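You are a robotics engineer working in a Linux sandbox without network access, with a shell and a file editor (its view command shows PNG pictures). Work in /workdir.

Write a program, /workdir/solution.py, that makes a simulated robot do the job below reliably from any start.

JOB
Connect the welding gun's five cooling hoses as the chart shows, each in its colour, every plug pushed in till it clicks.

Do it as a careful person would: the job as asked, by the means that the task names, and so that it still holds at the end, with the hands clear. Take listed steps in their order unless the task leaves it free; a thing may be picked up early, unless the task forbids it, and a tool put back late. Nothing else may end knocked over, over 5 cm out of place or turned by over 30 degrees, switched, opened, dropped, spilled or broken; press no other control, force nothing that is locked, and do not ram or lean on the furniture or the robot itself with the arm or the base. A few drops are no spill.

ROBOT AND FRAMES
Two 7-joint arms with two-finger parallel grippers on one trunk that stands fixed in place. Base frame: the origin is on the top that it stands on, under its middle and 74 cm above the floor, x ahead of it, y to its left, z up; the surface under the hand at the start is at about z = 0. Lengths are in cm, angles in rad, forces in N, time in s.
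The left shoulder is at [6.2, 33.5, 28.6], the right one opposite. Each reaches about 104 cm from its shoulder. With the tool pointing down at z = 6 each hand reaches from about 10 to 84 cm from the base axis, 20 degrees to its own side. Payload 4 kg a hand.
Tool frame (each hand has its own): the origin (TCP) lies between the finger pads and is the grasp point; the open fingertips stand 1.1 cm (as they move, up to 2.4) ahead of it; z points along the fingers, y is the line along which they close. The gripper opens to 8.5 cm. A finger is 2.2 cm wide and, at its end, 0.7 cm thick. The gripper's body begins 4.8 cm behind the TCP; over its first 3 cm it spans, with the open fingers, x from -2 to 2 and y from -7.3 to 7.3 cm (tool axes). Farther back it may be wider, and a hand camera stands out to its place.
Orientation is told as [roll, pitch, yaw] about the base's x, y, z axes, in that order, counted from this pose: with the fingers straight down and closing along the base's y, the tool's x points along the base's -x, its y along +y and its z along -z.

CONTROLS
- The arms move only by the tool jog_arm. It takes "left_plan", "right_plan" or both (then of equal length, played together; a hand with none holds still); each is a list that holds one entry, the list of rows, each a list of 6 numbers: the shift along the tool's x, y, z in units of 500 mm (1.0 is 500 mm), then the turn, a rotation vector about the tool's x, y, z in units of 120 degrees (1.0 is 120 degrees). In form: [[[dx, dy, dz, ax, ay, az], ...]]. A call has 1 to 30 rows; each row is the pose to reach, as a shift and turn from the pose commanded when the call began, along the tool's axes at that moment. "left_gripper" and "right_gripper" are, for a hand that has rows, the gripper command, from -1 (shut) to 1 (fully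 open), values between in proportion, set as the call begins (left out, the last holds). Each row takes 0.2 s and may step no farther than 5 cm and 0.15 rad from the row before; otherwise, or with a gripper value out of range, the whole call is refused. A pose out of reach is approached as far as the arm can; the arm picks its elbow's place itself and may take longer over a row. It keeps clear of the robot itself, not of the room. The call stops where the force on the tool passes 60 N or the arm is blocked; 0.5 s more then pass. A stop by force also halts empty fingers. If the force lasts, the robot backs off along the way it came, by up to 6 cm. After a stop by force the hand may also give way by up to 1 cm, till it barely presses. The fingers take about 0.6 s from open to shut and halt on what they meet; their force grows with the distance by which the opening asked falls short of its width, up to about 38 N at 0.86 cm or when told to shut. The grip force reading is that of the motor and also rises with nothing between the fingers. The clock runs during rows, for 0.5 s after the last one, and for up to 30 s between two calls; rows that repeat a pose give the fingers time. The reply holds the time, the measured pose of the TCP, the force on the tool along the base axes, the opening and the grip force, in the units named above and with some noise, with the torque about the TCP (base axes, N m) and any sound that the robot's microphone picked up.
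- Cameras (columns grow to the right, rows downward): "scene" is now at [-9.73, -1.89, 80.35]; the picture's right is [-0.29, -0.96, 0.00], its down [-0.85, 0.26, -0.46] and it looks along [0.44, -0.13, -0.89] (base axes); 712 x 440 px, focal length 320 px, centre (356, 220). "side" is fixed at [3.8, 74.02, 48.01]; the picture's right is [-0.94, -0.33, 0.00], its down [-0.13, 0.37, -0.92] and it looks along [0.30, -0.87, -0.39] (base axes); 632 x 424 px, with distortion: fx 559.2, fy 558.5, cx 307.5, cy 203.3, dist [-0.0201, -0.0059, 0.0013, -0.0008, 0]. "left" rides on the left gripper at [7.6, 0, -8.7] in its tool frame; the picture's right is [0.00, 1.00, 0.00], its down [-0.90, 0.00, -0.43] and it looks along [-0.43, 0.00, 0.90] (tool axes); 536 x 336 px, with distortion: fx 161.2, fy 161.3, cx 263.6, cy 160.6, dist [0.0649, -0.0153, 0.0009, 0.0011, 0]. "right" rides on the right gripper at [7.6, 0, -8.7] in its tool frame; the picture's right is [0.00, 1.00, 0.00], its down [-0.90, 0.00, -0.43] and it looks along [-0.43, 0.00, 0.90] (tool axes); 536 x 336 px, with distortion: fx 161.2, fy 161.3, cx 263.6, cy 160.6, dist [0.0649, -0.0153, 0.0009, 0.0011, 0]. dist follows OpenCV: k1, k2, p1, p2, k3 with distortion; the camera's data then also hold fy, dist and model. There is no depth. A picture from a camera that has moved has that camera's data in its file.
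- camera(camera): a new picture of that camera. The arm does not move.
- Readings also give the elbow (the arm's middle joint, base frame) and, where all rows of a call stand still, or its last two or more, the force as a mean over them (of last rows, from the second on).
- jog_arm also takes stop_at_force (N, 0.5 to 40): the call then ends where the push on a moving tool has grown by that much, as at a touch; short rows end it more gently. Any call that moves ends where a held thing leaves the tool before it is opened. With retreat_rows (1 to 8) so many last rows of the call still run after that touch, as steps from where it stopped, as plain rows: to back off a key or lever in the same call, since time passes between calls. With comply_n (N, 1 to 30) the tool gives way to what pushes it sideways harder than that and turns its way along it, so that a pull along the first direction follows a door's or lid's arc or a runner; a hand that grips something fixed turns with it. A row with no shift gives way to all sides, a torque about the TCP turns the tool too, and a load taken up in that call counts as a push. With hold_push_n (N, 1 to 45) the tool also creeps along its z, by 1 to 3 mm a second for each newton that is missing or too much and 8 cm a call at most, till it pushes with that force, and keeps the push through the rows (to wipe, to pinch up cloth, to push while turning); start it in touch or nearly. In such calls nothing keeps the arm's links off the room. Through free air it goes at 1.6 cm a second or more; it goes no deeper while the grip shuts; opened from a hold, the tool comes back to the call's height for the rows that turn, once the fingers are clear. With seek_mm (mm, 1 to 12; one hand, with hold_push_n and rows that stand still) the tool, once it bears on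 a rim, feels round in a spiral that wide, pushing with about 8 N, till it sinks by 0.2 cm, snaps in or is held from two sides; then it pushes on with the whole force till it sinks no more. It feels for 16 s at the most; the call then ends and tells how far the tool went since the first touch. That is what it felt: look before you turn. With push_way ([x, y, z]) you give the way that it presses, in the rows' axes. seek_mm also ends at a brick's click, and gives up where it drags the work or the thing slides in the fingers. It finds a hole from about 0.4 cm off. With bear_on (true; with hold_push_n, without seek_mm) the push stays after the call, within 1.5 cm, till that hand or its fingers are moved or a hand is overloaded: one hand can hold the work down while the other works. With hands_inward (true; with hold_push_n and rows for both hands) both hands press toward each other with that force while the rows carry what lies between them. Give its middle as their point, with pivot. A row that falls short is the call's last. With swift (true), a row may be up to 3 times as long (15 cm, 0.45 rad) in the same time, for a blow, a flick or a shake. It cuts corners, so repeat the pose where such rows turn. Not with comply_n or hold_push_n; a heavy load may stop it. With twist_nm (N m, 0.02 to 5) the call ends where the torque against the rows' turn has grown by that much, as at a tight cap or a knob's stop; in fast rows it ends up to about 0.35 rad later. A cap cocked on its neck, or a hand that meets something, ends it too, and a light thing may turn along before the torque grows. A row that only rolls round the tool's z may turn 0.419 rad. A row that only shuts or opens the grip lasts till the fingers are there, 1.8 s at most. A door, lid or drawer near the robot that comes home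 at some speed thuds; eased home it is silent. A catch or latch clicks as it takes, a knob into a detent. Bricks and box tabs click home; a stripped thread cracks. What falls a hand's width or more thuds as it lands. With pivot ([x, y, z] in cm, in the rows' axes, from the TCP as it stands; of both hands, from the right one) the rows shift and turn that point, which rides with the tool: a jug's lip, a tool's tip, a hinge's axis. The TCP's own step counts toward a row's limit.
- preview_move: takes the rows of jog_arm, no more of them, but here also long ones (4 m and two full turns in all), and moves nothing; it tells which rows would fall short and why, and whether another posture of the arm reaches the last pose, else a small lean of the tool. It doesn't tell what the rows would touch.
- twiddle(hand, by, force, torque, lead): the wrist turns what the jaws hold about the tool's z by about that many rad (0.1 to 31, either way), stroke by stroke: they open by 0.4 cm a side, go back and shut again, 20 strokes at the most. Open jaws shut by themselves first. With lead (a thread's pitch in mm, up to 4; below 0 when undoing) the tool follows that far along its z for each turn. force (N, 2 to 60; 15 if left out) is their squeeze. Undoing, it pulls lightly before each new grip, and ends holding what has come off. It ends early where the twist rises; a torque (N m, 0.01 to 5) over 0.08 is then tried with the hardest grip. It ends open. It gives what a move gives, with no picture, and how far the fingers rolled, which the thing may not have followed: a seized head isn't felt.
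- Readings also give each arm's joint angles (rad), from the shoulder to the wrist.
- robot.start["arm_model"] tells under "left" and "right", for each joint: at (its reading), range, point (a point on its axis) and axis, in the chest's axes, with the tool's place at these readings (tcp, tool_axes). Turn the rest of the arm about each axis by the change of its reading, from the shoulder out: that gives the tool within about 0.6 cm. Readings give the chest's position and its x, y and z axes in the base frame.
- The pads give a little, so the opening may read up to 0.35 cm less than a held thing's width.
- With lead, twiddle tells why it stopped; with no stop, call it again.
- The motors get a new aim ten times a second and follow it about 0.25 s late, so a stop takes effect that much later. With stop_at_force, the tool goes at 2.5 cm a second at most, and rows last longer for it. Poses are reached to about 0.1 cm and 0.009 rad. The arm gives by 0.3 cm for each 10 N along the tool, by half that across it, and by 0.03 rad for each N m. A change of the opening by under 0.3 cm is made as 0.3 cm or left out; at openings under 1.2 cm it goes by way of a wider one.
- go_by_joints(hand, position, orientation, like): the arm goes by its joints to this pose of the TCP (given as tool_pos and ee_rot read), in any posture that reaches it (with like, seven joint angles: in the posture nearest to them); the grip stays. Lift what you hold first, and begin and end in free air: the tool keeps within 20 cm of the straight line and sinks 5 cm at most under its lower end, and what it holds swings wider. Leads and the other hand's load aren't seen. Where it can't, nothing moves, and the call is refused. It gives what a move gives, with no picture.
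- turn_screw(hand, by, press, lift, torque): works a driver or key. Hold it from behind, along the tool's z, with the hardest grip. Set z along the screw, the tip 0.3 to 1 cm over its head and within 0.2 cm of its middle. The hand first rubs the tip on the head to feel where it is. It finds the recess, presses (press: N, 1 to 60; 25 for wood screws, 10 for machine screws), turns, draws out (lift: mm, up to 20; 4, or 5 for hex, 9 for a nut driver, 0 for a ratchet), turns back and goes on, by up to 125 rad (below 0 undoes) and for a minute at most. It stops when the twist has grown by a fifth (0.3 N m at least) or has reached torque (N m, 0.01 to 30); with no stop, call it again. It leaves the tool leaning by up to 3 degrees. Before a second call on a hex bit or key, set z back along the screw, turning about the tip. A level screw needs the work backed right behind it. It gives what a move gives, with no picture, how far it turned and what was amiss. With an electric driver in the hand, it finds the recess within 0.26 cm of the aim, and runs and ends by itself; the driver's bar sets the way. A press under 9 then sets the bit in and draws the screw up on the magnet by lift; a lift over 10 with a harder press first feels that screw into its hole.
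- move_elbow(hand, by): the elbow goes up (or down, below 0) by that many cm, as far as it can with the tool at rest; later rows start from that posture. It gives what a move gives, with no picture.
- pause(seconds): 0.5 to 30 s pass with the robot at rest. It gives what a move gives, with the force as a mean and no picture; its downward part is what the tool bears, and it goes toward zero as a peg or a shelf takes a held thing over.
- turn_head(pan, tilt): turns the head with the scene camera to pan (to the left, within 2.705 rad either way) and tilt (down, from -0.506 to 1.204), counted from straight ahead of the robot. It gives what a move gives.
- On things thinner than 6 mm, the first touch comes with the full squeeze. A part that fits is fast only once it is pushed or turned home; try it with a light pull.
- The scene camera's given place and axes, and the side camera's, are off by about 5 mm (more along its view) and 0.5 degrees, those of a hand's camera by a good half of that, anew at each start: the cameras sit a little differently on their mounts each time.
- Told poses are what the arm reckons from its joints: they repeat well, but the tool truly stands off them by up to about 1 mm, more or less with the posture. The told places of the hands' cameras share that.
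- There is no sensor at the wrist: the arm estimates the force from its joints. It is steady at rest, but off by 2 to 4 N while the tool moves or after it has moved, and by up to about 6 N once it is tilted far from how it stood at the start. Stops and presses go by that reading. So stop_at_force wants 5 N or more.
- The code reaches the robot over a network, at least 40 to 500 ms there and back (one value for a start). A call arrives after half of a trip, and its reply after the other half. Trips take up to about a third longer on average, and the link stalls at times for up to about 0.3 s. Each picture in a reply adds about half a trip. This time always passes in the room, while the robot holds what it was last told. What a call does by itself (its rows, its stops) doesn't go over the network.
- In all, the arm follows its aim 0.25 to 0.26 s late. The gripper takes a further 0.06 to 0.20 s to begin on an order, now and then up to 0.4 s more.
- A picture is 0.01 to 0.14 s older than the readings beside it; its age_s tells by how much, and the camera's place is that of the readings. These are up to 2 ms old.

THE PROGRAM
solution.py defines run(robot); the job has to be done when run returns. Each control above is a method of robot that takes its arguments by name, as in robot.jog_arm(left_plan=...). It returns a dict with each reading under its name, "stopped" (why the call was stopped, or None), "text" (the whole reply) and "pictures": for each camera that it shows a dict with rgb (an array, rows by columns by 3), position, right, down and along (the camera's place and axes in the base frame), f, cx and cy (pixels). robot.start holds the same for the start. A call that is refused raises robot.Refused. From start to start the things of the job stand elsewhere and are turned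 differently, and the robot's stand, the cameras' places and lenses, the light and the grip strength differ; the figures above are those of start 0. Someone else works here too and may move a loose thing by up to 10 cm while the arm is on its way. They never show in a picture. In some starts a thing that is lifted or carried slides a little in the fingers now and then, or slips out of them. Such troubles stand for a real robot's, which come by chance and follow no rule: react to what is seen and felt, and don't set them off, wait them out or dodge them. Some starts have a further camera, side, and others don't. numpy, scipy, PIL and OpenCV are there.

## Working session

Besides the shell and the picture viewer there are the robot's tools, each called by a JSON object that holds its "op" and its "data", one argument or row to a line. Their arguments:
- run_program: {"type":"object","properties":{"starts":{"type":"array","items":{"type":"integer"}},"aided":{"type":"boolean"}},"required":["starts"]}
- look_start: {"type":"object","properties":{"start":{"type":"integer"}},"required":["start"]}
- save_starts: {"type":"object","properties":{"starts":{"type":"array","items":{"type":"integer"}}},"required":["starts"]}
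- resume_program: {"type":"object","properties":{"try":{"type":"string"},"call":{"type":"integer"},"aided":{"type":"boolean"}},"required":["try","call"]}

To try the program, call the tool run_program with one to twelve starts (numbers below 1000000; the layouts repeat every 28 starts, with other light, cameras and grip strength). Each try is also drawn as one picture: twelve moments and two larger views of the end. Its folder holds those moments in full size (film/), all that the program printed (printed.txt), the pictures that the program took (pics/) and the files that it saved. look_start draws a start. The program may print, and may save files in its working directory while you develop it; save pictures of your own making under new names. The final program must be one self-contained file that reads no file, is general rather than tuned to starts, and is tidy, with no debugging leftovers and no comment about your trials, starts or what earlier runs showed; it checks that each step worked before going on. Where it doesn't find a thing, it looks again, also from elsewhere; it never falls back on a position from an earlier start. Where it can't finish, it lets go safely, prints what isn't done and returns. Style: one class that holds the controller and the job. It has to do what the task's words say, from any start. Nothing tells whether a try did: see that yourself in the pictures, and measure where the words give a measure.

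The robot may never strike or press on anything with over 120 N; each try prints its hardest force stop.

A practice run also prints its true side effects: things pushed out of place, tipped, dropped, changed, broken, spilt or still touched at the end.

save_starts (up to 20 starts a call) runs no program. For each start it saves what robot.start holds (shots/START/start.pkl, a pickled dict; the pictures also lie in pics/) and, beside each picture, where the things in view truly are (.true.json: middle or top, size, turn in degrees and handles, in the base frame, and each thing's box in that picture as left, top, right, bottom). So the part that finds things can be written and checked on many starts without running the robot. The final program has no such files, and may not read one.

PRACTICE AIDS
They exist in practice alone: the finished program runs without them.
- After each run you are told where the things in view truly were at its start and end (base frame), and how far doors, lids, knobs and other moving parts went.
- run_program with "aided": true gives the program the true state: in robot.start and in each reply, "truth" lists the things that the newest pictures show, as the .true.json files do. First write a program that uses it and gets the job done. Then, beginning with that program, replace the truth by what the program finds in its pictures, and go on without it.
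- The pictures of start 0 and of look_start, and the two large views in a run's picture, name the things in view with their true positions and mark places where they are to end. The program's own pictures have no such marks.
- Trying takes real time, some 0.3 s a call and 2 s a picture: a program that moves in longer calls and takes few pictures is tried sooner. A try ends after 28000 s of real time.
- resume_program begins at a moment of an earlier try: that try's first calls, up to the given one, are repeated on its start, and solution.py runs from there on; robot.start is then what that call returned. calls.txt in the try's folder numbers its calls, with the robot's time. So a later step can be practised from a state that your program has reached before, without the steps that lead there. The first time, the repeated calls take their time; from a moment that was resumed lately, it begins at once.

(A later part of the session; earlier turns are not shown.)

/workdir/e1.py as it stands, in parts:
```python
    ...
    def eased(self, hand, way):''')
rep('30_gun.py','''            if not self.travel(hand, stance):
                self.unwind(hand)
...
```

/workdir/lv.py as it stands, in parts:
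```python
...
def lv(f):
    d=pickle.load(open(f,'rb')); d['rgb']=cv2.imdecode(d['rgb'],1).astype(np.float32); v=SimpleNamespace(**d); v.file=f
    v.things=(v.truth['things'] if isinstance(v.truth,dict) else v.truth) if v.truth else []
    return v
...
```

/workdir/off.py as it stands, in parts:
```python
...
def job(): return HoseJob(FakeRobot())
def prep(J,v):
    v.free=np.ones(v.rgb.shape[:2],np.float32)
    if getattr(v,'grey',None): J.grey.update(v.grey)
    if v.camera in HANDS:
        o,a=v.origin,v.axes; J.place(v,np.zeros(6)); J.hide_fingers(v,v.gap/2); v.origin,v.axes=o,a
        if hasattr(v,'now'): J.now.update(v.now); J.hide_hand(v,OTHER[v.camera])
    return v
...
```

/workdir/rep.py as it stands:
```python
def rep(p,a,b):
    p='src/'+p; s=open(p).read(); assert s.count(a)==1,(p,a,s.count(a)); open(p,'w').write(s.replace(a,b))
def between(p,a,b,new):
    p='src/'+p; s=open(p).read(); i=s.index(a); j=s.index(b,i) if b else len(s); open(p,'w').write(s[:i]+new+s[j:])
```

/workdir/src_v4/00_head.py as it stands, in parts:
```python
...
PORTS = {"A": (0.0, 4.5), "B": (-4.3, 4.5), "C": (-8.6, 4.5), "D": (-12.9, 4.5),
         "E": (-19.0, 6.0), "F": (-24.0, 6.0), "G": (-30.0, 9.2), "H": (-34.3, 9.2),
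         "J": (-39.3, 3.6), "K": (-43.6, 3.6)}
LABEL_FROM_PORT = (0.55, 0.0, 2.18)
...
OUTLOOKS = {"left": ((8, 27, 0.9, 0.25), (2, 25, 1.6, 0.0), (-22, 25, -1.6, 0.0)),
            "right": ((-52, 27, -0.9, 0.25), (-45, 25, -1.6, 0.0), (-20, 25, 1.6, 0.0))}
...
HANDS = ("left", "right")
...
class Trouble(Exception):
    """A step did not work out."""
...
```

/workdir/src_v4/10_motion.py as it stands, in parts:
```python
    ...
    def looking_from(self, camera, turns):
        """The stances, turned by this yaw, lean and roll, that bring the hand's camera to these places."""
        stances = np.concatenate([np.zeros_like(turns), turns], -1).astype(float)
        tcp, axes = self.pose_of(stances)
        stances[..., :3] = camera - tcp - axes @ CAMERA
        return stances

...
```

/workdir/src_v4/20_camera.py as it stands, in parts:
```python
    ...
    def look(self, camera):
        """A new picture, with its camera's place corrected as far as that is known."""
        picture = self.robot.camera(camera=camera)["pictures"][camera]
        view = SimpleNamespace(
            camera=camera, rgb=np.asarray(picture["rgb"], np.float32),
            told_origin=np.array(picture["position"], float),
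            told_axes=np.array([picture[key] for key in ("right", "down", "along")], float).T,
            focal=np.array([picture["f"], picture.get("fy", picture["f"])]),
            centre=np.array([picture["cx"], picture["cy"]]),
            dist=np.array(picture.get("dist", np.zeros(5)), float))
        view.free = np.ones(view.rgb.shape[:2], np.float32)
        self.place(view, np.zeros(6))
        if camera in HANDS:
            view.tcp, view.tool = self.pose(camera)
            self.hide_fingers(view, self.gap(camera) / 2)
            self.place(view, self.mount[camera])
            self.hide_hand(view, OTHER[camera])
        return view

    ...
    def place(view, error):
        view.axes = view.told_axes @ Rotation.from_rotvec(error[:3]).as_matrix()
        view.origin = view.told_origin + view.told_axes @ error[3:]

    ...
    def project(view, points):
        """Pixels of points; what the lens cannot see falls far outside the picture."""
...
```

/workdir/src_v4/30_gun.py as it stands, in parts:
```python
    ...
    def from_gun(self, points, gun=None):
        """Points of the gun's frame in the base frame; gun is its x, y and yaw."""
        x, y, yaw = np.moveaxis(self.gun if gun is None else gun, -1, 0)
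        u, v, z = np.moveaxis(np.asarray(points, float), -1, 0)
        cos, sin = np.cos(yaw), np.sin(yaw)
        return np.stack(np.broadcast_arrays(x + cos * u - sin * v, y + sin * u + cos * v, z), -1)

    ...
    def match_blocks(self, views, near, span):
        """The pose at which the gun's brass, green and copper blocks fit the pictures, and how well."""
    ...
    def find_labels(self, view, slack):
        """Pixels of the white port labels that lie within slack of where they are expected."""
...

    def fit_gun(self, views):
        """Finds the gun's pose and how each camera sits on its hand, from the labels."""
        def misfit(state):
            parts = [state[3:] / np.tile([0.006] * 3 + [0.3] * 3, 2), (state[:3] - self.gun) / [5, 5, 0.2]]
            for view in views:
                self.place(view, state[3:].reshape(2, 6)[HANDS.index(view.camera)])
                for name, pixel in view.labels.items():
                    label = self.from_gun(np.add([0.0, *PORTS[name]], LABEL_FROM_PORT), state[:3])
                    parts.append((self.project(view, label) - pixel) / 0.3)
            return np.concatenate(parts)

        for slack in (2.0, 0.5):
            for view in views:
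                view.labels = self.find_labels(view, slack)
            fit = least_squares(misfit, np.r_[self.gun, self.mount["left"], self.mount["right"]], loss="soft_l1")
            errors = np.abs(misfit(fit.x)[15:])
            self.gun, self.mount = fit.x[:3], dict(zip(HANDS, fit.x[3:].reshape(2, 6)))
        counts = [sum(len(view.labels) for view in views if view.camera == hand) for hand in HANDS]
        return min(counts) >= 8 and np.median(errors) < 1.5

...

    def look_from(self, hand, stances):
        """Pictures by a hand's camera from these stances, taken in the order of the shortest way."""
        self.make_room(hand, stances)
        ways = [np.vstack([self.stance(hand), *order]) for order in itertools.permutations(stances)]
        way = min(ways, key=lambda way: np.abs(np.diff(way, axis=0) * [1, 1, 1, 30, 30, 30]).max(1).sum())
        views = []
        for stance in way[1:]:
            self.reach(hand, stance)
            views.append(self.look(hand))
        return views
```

View /workdir/v/a.png

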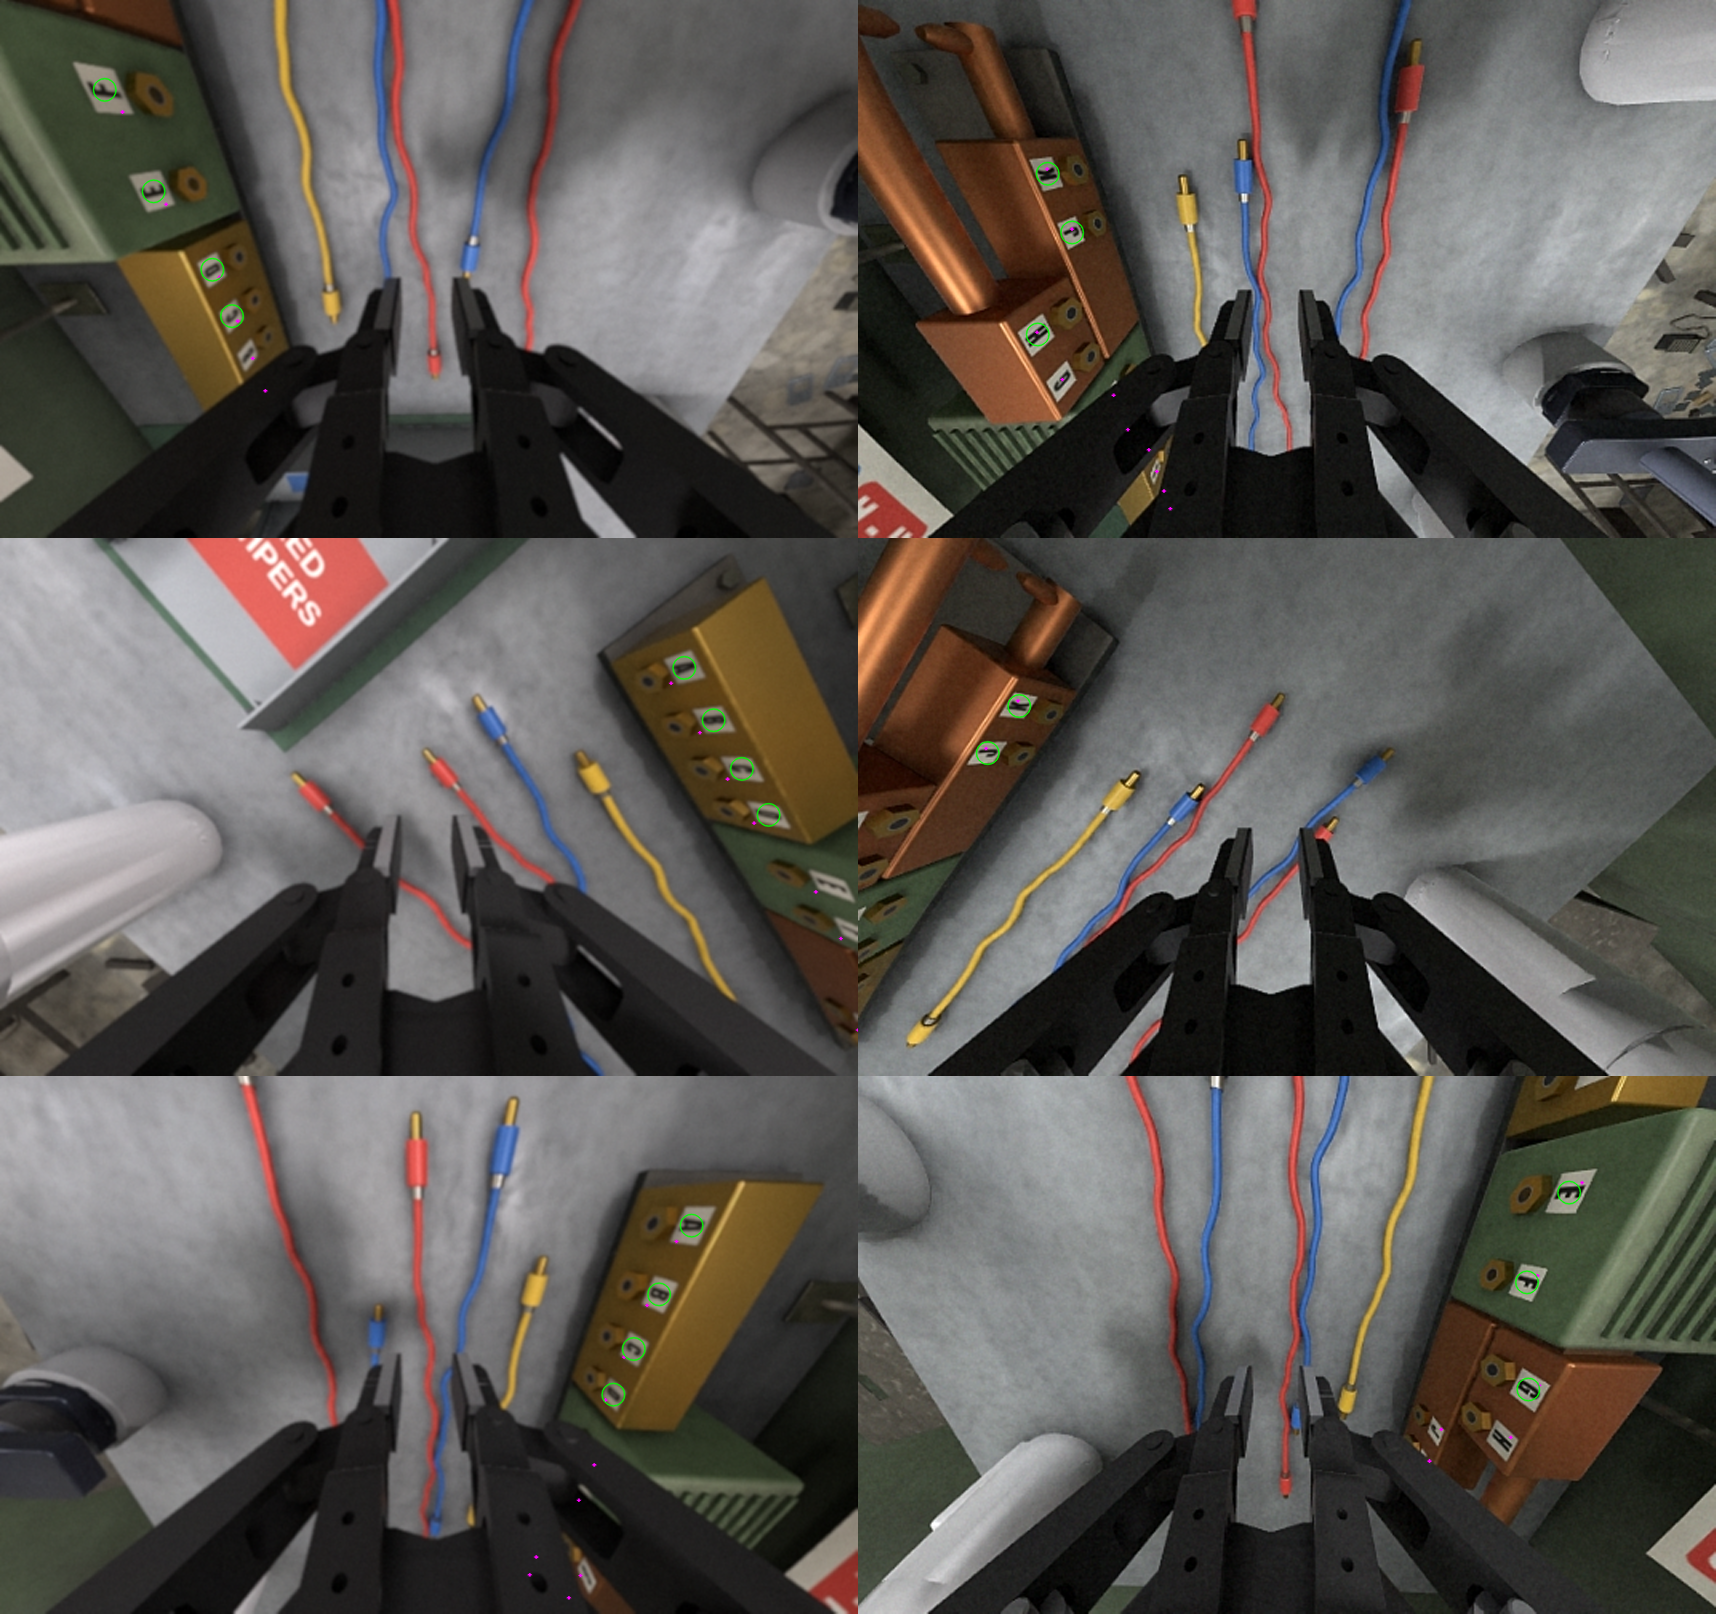

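```bash
cd /workdir; cat > e7.py <<'EOF'
from rep import *
between('30_gun.py','    def fit_gun(','    def look_from(','''    def fit_gun(self, views, guess):
        """Finds the gun's pose and how each camera sits on its hand, from the labels.  Tells whether they fit."""
        start, spread = np.r_[guess, np.zeros(12)], np.r_[5, 5, 0.2, np.tile([0.006] * 3 + [0.35] * 3, 2)]

        def errors(state):
            self.gun, self.mount = state[:3], dict(zip(HANDS, state[3:].reshape(2, 6)))
            pixels = []
            for view in views:
                self.place(view, self.mount[view.camera])
                pixels += [self.project(view, self.from_gun(np.add([0.0, *PORTS[name]], LABEL_FROM_PORT))) - pixel
                           for name, pixel in view.labels.items()]
            return np.reshape(pixels, (-1, 2))

        def misfit(state):
            off = errors(state).ravel() / 0.3
            return np.r_[(state - start) / spread, off / (1 + off ** 2 / 4) ** 0.25]

        state = start
        for slack in (2.5, 1.2, 0.5):
            errors(state)
            for view in views:
                view.labels = self.find_labels(view, slack)
            state = least_squares(misfit, state).x
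        close = np.linalg.norm(errors(state), axis=1) < 1.0
        cameras = np.array([view.camera for view in views for _ in view.labels])
        return (all(close[cameras == hand].sum() >= 11 for hand in HANDS) and close.mean() > 0.8
                and np.abs((state - start) / spread).max() < 5)

    def measure_gun(self):
        """Shows the labels to both hand cameras from several sides."""
        rough, views = self.gun, []
        for backs in ((16, 19), (13, 22)):
            for hand in HANDS:
                side, height, yaw, lean = np.transpose(OUTLOOKS[hand])
                for back in backs:
                    cameras = self.from_gun(np.column_stack([0 * side - min(back, rough[0] - 19), side, height]))
                    turns = np.column_stack([rough[2] + yaw, lean, 0 * lean])
                    views += self.look_from(hand, self.looking_from(cameras, turns))
            nearer = self.match_blocks(views, rough, (4.5, 3, 0.05))[0]
            if any(self.fit_gun(views, guess) for guess in (nearer, nearer * [1, 1, 0], rough)):
                return
            self.gun = rough
        raise Trouble("the gun's ports could not be measured")

''')
rep('20_camera.py','''        view.free = np.ones(view.rgb.shape[:2], np.float32)
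''','''        view.free, view.labels = np.ones(view.rgb.shape[:2], np.float32), {}
''')
EOF
python3 e7.py; cat > t_cal2.py <<'EOF'
from off import *
import glob,time
rng=np.random.default_rng(0)
for run in sys.argv[1:]:
    V=[]
    for f in sorted(glob.glob(f'runs/{run}/view*.pkl')):
        v=lv(f)
        if v.tag: after=v; break
        V.append(v)
    J=job(); H=[v for v in V if v.camera!='scene'][:12]
    for v in H: prep(J,v); v.labels={}
    true=np.r_[np.round((after.gun[:2]-3.5)/5)*5+3.5,0]; out=[]
    for k in range(7):
        d=rng.uniform(-1,1,3)*[2.5,1.5,0.05]*(k>0); t0=time.time(); ok=J.fit_gun(H,true+d); e=J.gun-true
        if k==0:
            m0=np.r_[J.mount['left'],J.mount['right']]; print(run,len(H),[len(v.labels) for v in H],ok,e*[1,1,44],'%.1fs'%(time.time()-t0),end=' ')
        else: 
            dm=np.abs(np.r_[J.mount['left'],J.mount['right']]-m0)/np.tile([0.006]*3+[0.35]*3,2); out.append(('+' if ok else '-')+('' if dm.max()<0.4 else '%.1f%s'%(dm.max(),d)))
    print(*out,flush=True)
EOF
(python3 t_cal2.py 014_start{28,29,30,31,32,34,36} > v/j1.txt 2>&1 & python3 t_cal2.py 014_start{37,38,39,40,41} 013_start{10,12} > v/j2.txt 2>&1; wait); cat v/j1.txt v/j2.txt
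```

```text
014_start28 6 [4, 5, 3, 3, 2, 3] False [ 0.01 -0.02 -0.09] 1.4s - - - -5.4[ 1.79 -1.4   0.02] - -
014_start29 6 [3, 5, 3, 3, 2, 3] False [-0.13 -0.    0.06] 1.4s - -1.2[2.4  0.56 0.02] - - - -
014_start30 12 [4, 4, 4, 3, 0, 3, 4, 0, 3, 0, 0, 1] False [ 0.01 -0.    0.01] 2.6s - - - - - -
014_start31 12 [4, 4, 4, 3, 2, 3, 1, 4, 4, 0, 4, 3] True [-0.07  0.03  0.09] 2.7s + + + + + +
014_start32 6 [4, 4, 4, 3, 2, 3] False [-0.04  0.11  0.09] 1.4s - - -7.4[1.82 1.44 0.05] - - -
014_start34 6 [4, 5, 3, 3, 2, 3] False [-0.03  0.01  0.06] 1.4s - - - - - -
014_start36 6 [3, 6, 3, 3, 3, 3] False [0.   0.09 0.02] 1.4s - - - -0.4[ 2.3  -0.39  0.01] - -0.5[-0.47  1.23 -0.05]
014_start37 6 [4, 5, 3, 3, 2, 3] False [-0.01 -0.01 -0.04] 1.4s - - - -5.4[ 1.79 -1.4   0.02] - -
014_start38 12 [4, 4, 3, 3, 0, 3, 4, 1, 4, 1, 0, 2] False [-0.04  0.05  0.2 ] 2.7s - - - - - -
014_start39 12 [4, 4, 4, 3, 0, 3, 4, 0, 3, 1, 0, 3] False [-0.05 -0.06  0.11] 2.4s - - - - - -
014_start40 12 [4, 3, 4, 3, 0, 3, 4, 0, 3, 2, 0, 3] True [-0.01  0.1  -0.  ] 2.7s + + + + + +
014_start41 6 [4, 4, 3, 2, 3, 3] False [0.   0.   0.03] 1.3s -5.1[ 2.16 -1.16  0.02] - -6.8[1.82 1.44 0.05] - - -4.6[ 1.51  1.27 -0.02]
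013_start10 12 [4, 3, 3, 3, 0, 3, 4, 1, 4, 1, 0, 2] False [ 0.04 -0.04 -0.13] 2.9s - - - - - -
013_start12 12 [4, 3, 3, 3, 0, 3, 4, 1, 4, 2, 0, 3] False [-0.   -0.04 -0.09] 2.6s - - - - - -
```

```bash
cd /workdir; wc -l src/*.py dev1.py; cat src/00_head.py src/10_motion.py src/20_camera.py
```

```text
  113 src/00_head.py
  191 src/10_motion.py
  107 src/20_camera.py
  134 src/30_gun.py
  298 src/40_hoses.py
  288 src/50_plan.py
  265 src/60_act.py
   82 dev1.py
 1478 total
"""Connects the five cooling hoses of the welding gun as its chart shows.

Each round looks the bench over with both hand cameras and then does one thing:
it plugs in one end of a hose, or lays an awkward end where it can be taken well.

Lengths are in cm, angles in rad and forces in N.  A "stance" of a hand is
[x, y, z, yaw, lean, roll]: the place of the fingertips, the heading of what
they hold, how far they point forward along it and how far they roll round it.
"""
import itertools
from types import SimpleNamespace

import cv2
import numpy as np
from scipy.optimize import least_squares
from scipy.spatial.distance import cdist
from scipy.spatial.transform import Rotation
from scipy.special import expit

# The chart: colour, left port, right port, in an order in which the hoses tangle little.
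CHART = (("yellow", "F", "G"), ("blue", "D", "J"), ("red", "B", "K"), ("blue", "C", "E"), ("red", "A", "H"))
INNER_PORTS = "EH"
PORT_COLOUR = {name: colour for colour, *names in CHART for name in names}
HOSE_LENGTH = {"yellow": 30.0, "blue": 43.0, "red": 54.0}
HOSE_RADIUS = 0.38
BEND_COST = 5.0
CREDIBLE = 0.8

# Hues as log ratios of red and of blue to green.  The brass nipples look yellow.
HUES = {"red": (0.8, -0.08), "blue": (-0.38, 0.43), "yellow": (0.19, -0.68)}
COLOURS = tuple(HUES)

# The gun in its own frame: x into it, y to the left, from the table under the mouth of port A.
PORTS = {"A": (0.0, 4.5), "B": (-4.3, 4.5), "C": (-8.6, 4.5), "D": (-12.9, 4.5),
         "E": (-19.0, 6.0), "F": (-24.0, 6.0), "G": (-30.0, 9.2), "H": (-34.3, 9.2),
         "J": (-39.3, 3.6), "K": (-43.6, 3.6)}
LABEL_FROM_PORT = (0.55, 0.0, 2.18)
BRASS, GREEN, COPPER = (0.22, -0.65), (-0.07, -0.22), (0.5, -0.5)
GUN_BLOCKS = (((0.6, -15.3, 1.0), (5.0, 2.1, 8.2), BRASS),
              ((0.6, -27.0, 1.0), (11.6, -15.9, 11.9), GREEN),
              ((0.6, -36.5, 7.7), (5.3, -27.4, 12.7), COPPER),
              ((0.6, -45.9, 1.0), (5.3, -27.4, 7.1), COPPER))
GUN_FITTINGS = (((0.2, -50.5, 0.0), (13.0, 4.0, 1.0)), ((1.8, -52.0, 2.5), (4.2, -36.0, 12.6)),
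                ((0.1, -44.2, 3.0), (0.6, 0.6, 6.6)))

# Boxes to keep out of: chart, caddy and wall in the gun's frame; post, arm bases and upper arms in the base frame.
WALL = -81.0
BENCH = (((12, -44, 0), (30, 0, 45)), ((-50, 16.5, 0), (15, 70, 6.5)), ((-60, -99, 0), (30, WALL, 99)))
STAND = (((-8, -5.5, 0), (9, 5.5, 14)), ((-8, -4, 0), (5, 4, 80)),
         ((0, 27.5, 0), (12, 39.5, 25)), ((0, -39.5, 0), (12, -27.5, 25)),
         ((0, 25, 25), (15, 42, 70)), ((0, -42, 25), (15, -25, 70)))
WRIST_LINE = 18.0

# Where each camera looks at the labels from: side, height, yaw and lean, in the gun's frame.
OUTLOOKS = {"left": ((8, 27, 0.9, 0.25), (2, 25, 1.6, 0.0), (-22, 25, -1.6, 0.0)),
            "right": ((-52, 27, -0.9, 0.25), (-45, 25, -1.6, 0.0), (-20, 25, 1.6, 0.0))}
SURVEY_PICTURES = 5

# A plug's parts along its axis, from the middle of its sleeve: from, to, radius.
SLEEVE_RADIUS, SLEEVE_HALF, NIPPLE_TIP, FERRULE_END = 0.8, 1.4, 3.0, -2.2
PLUG_PARTS = {"nipple": (SLEEVE_HALF, NIPPLE_TIP, 0.39), "sleeve": (-SLEEVE_HALF, SLEEVE_HALF, SLEEVE_RADIUS),
              "ferrule": (FERRULE_END, -SLEEVE_HALF, 0.48), "hose": (-9.0, FERRULE_END, 0.35)}

# Corrections to try when a plug will not enter: sideways, up, lean.
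PROBES = ((0, 0, 0), (0, 0.17, 0), (0, -0.17, 0), (-0.17, 0, 0), (0.17, 0, 0), (0, 0, 0.05), (0, 0, -0.05),
          (0.14, 0.2, 0), (-0.14, -0.2, 0), (-0.14, 0.2, 0), (0.14, -0.2, 0), (0, 0.36, 0), (0, -0.36, 0))

HANDS = ("left", "right")
OTHER = {"left": "right", "right": "left"}
SIDE = {"left": 1, "right": -1}
UPPER_ARM, FOREARM, WRIST, FINGERTIP = 42.0, 31.4, 31.0, 2.4
CAMERA = np.array([7.6, 0.0, -8.7])
FINGERS_DOWN = np.diag([-1.0, 1.0, -1.0])
CAMERA_AHEAD = np.diag([1.0, -1.0, -1.0])
READY_GAP = 2.4
USUAL_POSTURE = (0.2, 0.2, 0.0, 1.7, 0.0, 1.3, 0.0)
# Ways to pinch a hose and a sleeve: the opening on the way down, how near the tips go to the table, and a cost.
HOSE_PINCHES = ((READY_GAP, 0.1, 0.0), (1.5, 0.1, 1.5), (READY_GAP, 0.8, 2.5))
SLEEVE_PINCHES = ((READY_GAP, 0.05, 0.0), (2.05, 0.05, 1.0), (2.2, 0.7, 1.0))
LEANS = (0.15, 0.3, 0.45, 0.6)
HOVER, CARRY_HEIGHT, TRAVEL_HEIGHT = 8.0, 12.0, 17.0
ROUNDS = 60


class Trouble(Exception):
    """A step did not work out."""


class HoseJob:
    """The controller and the job."""

    def __init__(self, robot):
        self.robot = robot
        self.now = dict(robot.start)
        chest = np.array(robot.start["chest position"])
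        self.shoulder = {hand: chest + robot.start["arm_model"][hand]["point"][1] for hand in HANDS}
        self.mount = {hand: np.zeros(6) for hand in HANDS}
        self.grey = {}
        self.chance = np.random.default_rng(1)
        self.gun = None
        self.outlooks = {}
        self.views = []
        self.plugs = []
        self.pairs = np.zeros((0, 2, 3))
        self.seated = {}
        self.clicked = set()
        self.untraced = np.zeros((0, 4))
        self.bad_spots = np.zeros((0, 2))
        self.used_spots = np.zeros((0, 2))
        self.bad_ports = []
        self.tries = []
        self.held = None

    # ------------------------------------------------------------------ motion

    @staticmethod
    def wrap(angle):
        return (angle + np.pi) % (2 * np.pi) - np.pi

    @staticmethod
    def unit(vectors):
        return vectors / np.linalg.norm(vectors, axis=-1, keepdims=True)

    @staticmethod
    def direction(yaw, pitch):
        flat = np.cos(pitch)
        return np.stack(np.broadcast_arrays(np.cos(yaw) * flat, np.sin(yaw) * flat, np.sin(pitch)), -1)

    @staticmethod
    def heading(vectors):
        return np.arctan2(vectors[..., 1], vectors[..., 0])

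    @staticmethod
    def pose_of(stance):
        """The TCP and the tool axes of a stance, or of an array of stances."""
        stance = np.asarray(stance, float)
        turns = stance[..., [3, 5, 4]] * [1, 1, -1]
        axes = Rotation.from_euler("ZXY", turns).as_matrix() @ CAMERA_AHEAD
        return stance[..., :3] - FINGERTIP * axes[..., 2], axes

    def backed(self, stance, distance):
        """Stances drawn back along the fingers."""
        along = self.pose_of(stance)[1][..., 2]
        return stance - np.concatenate([along * np.expand_dims(distance, -1), 0 * along], -1)

    def pose(self, hand):
        axes = Rotation.from_euler("xyz", self.now[hand + "_ee_rot"]).as_matrix() @ FINGERS_DOWN
        return np.array(self.now[hand + "_tool_pos"]), axes

    def stance(self, hand):
        """The present stance, its yaw counted the way in which the wrist is wound."""
        tcp, axes = self.pose(hand)
        yaw, roll, lean = Rotation.from_matrix(axes @ CAMERA_AHEAD).as_euler("ZXY") * [1, 1, -1]
        joints = self.now[hand + "_joint angles"]
        forearm = tcp - WRIST * axes[:, 2] - self.now[hand + "_elbow"]
        wound = joints[6] + joints[4] * np.cos(joints[5])
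        guess = self.heading(forearm) - SIDE[hand] * wound
        return np.r_[tcp + FINGERTIP * axes[:, 2], guess + self.wrap(yaw - guess), lean, roll]

    def gap(self, hand):
        return self.now[hand + "_finger_gap"]

    def force(self, hand):
        return np.array(self.now[hand + "_wrist_force"])

    def jog(self, hand, rows, gap=None, **options):
        """One call of jog_arm; the rows hold shifts (cm) and turns (rad) in the tool's axes."""
        options[hand + "_plan"] = [(np.asarray(rows) / ([50.0] * 3 + [np.radians(120)] * 3)).tolist()]
        if gap is not None:
            options[hand + "_gripper"] = float(np.clip(gap / 4.25 - 1, -1, 1))
        self.now = self.robot.jog_arm(**options)
        return self.now

    def rows_to(self, hand, stances):
        tcp, axes = self.pose(hand)
        places, turned = self.pose_of(stances)
        return np.hstack([(places - tcp) @ axes, Rotation.from_matrix(axes.T @ turned).as_rotvec()])

    def spread(self, way, step, turn=0.13):
        """Stances along a way, close enough together for one row each."""
        stances = []
        for start, end in zip(way, way[1:]):
            change = np.asarray(end) - start
            angle = np.linalg.norm(change[3:]) + 0.3 * np.abs(change[4:]).sum()
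            shift = np.linalg.norm(change[:3]) + FINGERTIP * np.abs(change[4:]).sum()
            count = int(np.ceil(max(shift / step, angle / turn, 1)))
            stances.extend(start + change * k / count for k in range(1, count + 1))
        return np.array(stances)

    def glide(self, hand, way, step=4.0, **options):
        """Takes a hand through these stances.  Tells whether it arrived without a stop."""
        path = self.spread([self.stance(hand), *way], step)
        for part in np.array_split(path, -(-len(path) // 24)):
            if self.jog(hand, self.rows_to(hand, part), **options)["stopped"]:
                return False
            left = self.rows_to(hand, part[-1:])[0]
            if np.linalg.norm(left[:3]) > 1.5 or np.linalg.norm(left[3:]) > 0.09:
                return False
        return True

    def move(self, hand, way, step=4.0):
        if not self.glide(hand, way, step):
            raise Trouble(f"the {hand} hand did not get through")

    def set_gap(self, hand, gap):
        self.jog(hand, np.zeros((2, 6)), gap)

    def arm_to(self, hand, stances):
        """From the shoulder to the wrist."""
        tcp, axes = self.pose_of(stances)
        return tcp - WRIST * axes[..., 2] - self.shoulder[hand]

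    def reach_margin(self, hand, stances):
        """How far (cm) the wrist stays inside what it reaches without the upper arm tipping backward."""
        arm = self.arm_to(hand, stances)
        distance = np.linalg.norm(arm, axis=-1)
        upright = np.hypot(np.linalg.norm(arm[..., :2], axis=-1), arm[..., 2] - UPPER_ARM) - FOREARM
        wound = np.abs(np.asarray(stances)[..., 3] - self.heading(arm))
        return np.min([distance - 25.5, 72.0 - distance, upright, 15 * (2.7 - wound)], axis=0)

    def wrist_bend(self, hand, stances):
        """How far the hand is bent in from the line of the forearm; the wrist flips where this passes zero."""
        arm = self.arm_to(hand, stances)
        distance, outward = np.linalg.norm(arm, axis=-1), self.unit(arm * [1, 1, 0])
        cos = (distance ** 2 + FOREARM ** 2 - UPPER_ARM ** 2) / (2 * distance * FOREARM)
        along = self.pose_of(stances)[1][..., 2]
        forearm = np.arcsin(arm[..., 2] / distance) - np.arccos(np.clip(cos, -1, 1))
        return forearm + np.pi / 2 - np.arctan2((along * outward).sum(-1), -along[..., 2])

    def eased(self, hand, way):
        """A way in short steps, the hand tilted and turned about its fingertips where it would not reach."""
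        stances = self.spread([self.stance(hand), *way], 3.9, 0.128)
        for _ in range(5):
            arm = self.arm_to(hand, stances)
            flat, height, bearing = np.linalg.norm(arm[:, :2], axis=1), arm[:, 2], self.heading(arm)
            near, far = (np.sqrt(np.maximum(limit ** 2 - height ** 2, 0)) for limit in (27.5, 70.0))
            upright = 3 + np.sqrt(np.maximum(FOREARM ** 2 - np.maximum(UPPER_ARM - height, 0) ** 2, 0))
            wanted = np.clip(flat, np.maximum(near, upright), far)
            tilt = np.clip((wanted - flat) / (WRIST + FINGERTIP), -0.15, 0.15)
            x, y, _ = (arm + self.shoulder[hand]).T
            line = WRIST_LINE + np.interp(-SIDE[hand] * y, (15, 25), (0, 3))
            ahead = np.clip((line - x) / (WRIST + FINGERTIP), 0, 0.15)
            yaw = stances[:, 3] = np.clip(stances[:, 3], bearing - 2.7, bearing + 2.7)
            stances[:, 4] -= tilt * np.cos(bearing - yaw) + ahead * np.cos(yaw)
            stances[:, 5] -= tilt * np.sin(bearing - yaw) - ahead * np.sin(yaw)
        return list(stances)

    def travel(self, hand, goal, gap=READY_GAP):
        """Takes an empty hand to a goal, high over the hoses.  Tells whether it arrived."""
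        way = [np.r_[end[:2], max(end[2], TRAVEL_HEIGHT), end[3:]] for end in (self.stance(hand), goal)]
        return self.glide(hand, self.eased(hand, way + [goal]), gap=gap)

    def unwind(self, hand):
        """Brings an arm that has got into a bad posture back into its usual one."""
        home = np.array([self.shoulder[hand][0] + 32, self.shoulder[hand][1], 24, 0, 0, 0])
        self.travel(hand, home)
        tcp, axes = self.pose_of(home)
        turns = Rotation.from_matrix(axes @ FINGERS_DOWN).as_euler("xyz")
        try:
            self.now = self.robot.go_by_joints(hand=hand, position=tcp.tolist(), orientation=turns.tolist(),
                                               like=list(USUAL_POSTURE))
        except self.robot.Refused as refusal:
            print(refusal)

    def reach(self, hand, goal, gap=READY_GAP):
        """Travels to a goal, a second time if the arm falls short or ends up twisted."""
        if self.travel(hand, goal, gap):
            joints = self.now[hand + "_joint angles"]
            if abs(joints[2]) < 1.6 and abs(joints[4]) < 2.2 and joints[5] > -0.5:
                return True
        self.unwind(hand)
        return self.travel(hand, goal, gap)

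    def park(self, hand, aside):
        """Takes a hand at least that far out on its own side, with the elbow up."""
        here = self.stance(hand)
        if SIDE[hand] * here[1] < aside - 2 or here[2] < TRAVEL_HEIGHT - 1:
            ahead = np.interp(aside, (50, 75), (35, 22))
            self.reach(hand, np.array([ahead, SIDE[hand] * aside, 22, SIDE[hand] * 0.5, 0, 0]))
        joints = self.now[hand + "_joint angles"]
        if abs(joints[1] * np.sin(joints[2])) > 0.25:
            self.now = self.robot.move_elbow(hand=hand, by=20)

    def make_room(self, hand, stances):
        """Takes the other hand out of the way of this one, as it stands and at these stances."""
        centres, radii = self.hand_balls([self.stance(hand), *stances])
        farthest = min(-WALL - 3 - self.gun[1], 75) if hand == "left" else 75
        self.park(OTHER[hand], np.clip((radii - SIDE[hand] * centres[..., 1]).max() + 18, 32, farthest))

    def looking_from(self, camera, turns):
        """The stances, turned by this yaw, lean and roll, that bring the hand's camera to these places."""
        stances = np.concatenate([np.zeros_like(turns), turns], -1).astype(float)
        tcp, axes = self.pose_of(stances)
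        stances[..., :3] = camera - tcp - axes @ CAMERA
        return stances

    def sight(self, stances, points):
        """The rays from the hand's camera at each stance to the points, and which ones it sees."""
        tcp, axes = self.pose_of(stances)
        rays = points - (tcp + axes @ CAMERA)[:, None]
        forward, across, down = np.moveaxis(rays @ axes, -1, 0)
        depth = np.maximum(0.9 * down - 0.43 * forward, 0.01)
        row, column = (-0.9 * forward - 0.43 * down) / depth, np.abs(across) / depth
        return rays, (depth > 5) & (column < 1.3) & (row > -0.8) & (row < np.maximum(0.06, 0.55 * column - 0.15))
    # ----------------------------------------------------------------- cameras

    def look(self, camera):
        """A new picture, with its camera's place corrected as far as that is known."""
        picture = self.robot.camera(camera=camera)["pictures"][camera]
        view = SimpleNamespace(
            camera=camera, rgb=np.asarray(picture["rgb"], np.float32),
            told_origin=np.array(picture["position"], float),
            told_axes=np.array([picture[key] for key in ("right", "down", "along")], float).T,
            focal=np.array([picture["f"], picture.get("fy", picture["f"])]),
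            centre=np.array([picture["cx"], picture["cy"]]),
            dist=np.array(picture.get("dist", np.zeros(5)), float))
        view.free, view.labels = np.ones(view.rgb.shape[:2], np.float32), {}
        self.place(view, np.zeros(6))
        if camera in HANDS:
            view.tcp, view.tool = self.pose(camera)
            self.hide_fingers(view, self.gap(camera) / 2)
            self.place(view, self.mount[camera])
            self.hide_hand(view, OTHER[camera])
        return view

    @staticmethod
    def place(view, error):
        view.axes = view.told_axes @ Rotation.from_rotvec(error[:3]).as_matrix()
        view.origin = view.told_origin + view.told_axes @ error[3:]

    def hide_fingers(self, view, half_gap):
        side = np.array([(1.2, half_gap + 1.3, 3.1), (1.7, half_gap + 1.7, -0.2),
                         (1.7, half_gap + 3.6, -1.3), (1.9, 7.6, -5.8)])
        outline = np.vstack([side[::-1] * [1, -1, 1], side])
        corners = self.project(view, view.tcp + outline @ view.tool.T)
        cv2.fillPoly(view.free, [np.vstack([corners, [[9000, 9000], [-9000, 9000]]]).astype(np.int32)], 0)

    def hide_hand(self, view, hand):
        """Leaves out what the other hand covers in a picture."""
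        tcp, axes = self.pose(hand)
        half = self.gap(hand) / 2
        parts = [((-5, -5, -36), (5, 5, -8.5)), ((-6.5, -5.5, -18), (10.5, 5.5, -8))]
        for side in (1, -1):
            parts += [((-1.25, side * half, -1.5), (1.25, side * (half + 0.85), FINGERTIP + 0.15)),
                      ((-1.5, 0, -3.5), (1.5, side * (half + 3.0), -1.6)),
                      ((-2.2, 0, -8.5), (2.2, side * 7.3, -3.5))]
        for low, high in parts:
            self.blank(view, view.free, tcp + self.corners(low, high) @ axes.T)

    @staticmethod
    def corners(low, high):
        return np.array(list(itertools.product(*zip(low, high))), float)

    def blank(self, view, image, corners):
        """Zeroes the outline of a convex thing."""
        corners = corners[(corners - view.origin) @ view.axes[:, 2] > 1]
        if len(corners) > 2:
            pixels = np.int32(np.clip(self.project(view, corners), -2000, 2000) * 8)
            cv2.fillConvexPoly(image, cv2.convexHull(pixels), 0, shift=3)

    @staticmethod
    def project(view, points):
        """Pixels of points; what the lens cannot see falls far outside the picture."""
        local = (points - view.origin) @ view.axes
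        depth = np.maximum(local[..., 2], 1e-3)
        x, y = np.clip(local[..., 0] / depth, -50, 50), np.clip(local[..., 1] / depth, -50, 50)
        k1, k2, p1, p2, k3 = view.dist
        square = np.minimum(x * x + y * y, 4.5)
        scale = 1 + square * (k1 + square * (k2 + square * k3))
        bent = np.stack([x * scale + 2 * p1 * x * y + p2 * (square + 2 * x * x),
                         y * scale + 2 * p2 * x * y + p1 * (square + 2 * y * y)], -1)
        return bent * view.focal + view.centre

    @staticmethod
    def sample(image, pixels):
        """The values of an image at any array of pixels, zero outside it."""
        flat = pixels.reshape(-1, 2).astype(np.float32)
        count = len(flat)
        padded = np.zeros((count // 1024 + 1, 1024, 2), np.float32)
        padded.reshape(-1, 2)[:count] = flat
        values = cv2.remap(image, padded, None, cv2.INTER_LINEAR)
        return values.reshape(-1, *image.shape[2:])[:count].reshape(pixels.shape[:-1] + image.shape[2:])

    def chroma(self, view):
        """Log ratios of red and of blue to green, with the grey table as zero."""
        light = np.log(view.rgb + 6)
        ratios = light[..., [0, 2]] - light[..., [1]]
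        if view.camera not in self.grey:
            table = np.stack(np.meshgrid(np.arange(8.0, 40), np.arange(-55.0, 15), 0.0), -1).reshape(-1, 3)
            pixels = self.project(view, table)
            seen = self.sample(view.free, pixels) > 0.99
            if seen.sum() < 300:
                return ratios
            self.grey[view.camera] = np.median(self.sample(ratios, pixels[seen]), axis=0)
        return ratios - self.grey[view.camera]

    @staticmethod
    def likeness(ratios, hue, full):
        """From 0 to 1: how much each pixel has this hue; that share of its strength counts in full."""
        along, across = ratios @ np.float32(hue), ratios @ np.float32([-hue[1], hue[0]])
        strength = np.clip(along / np.float32(full * np.dot(hue, hue)), 0, 1)
        return strength * np.exp(-(np.arctan2(across, along) / 0.4) ** 4)

    def hues_at(self, view, points):
        """How red, blue and yellow the points look, and whether they are in sight at all."""
        if not hasattr(view, "hues"):
            ratios = cv2.GaussianBlur(self.chroma(view), (0, 0), 0.5)
            layers = [self.likeness(ratios, hue, 0.9) * view.free for hue in HUES.values()]
            self.blank(view, layers[COLOURS.index("yellow")], self.from_gun(self.corners(*GUN_BLOCKS[0][:2])))
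            view.hues = np.dstack(layers + [view.free])
        return self.sample(view.hues, self.project(view, points))
```

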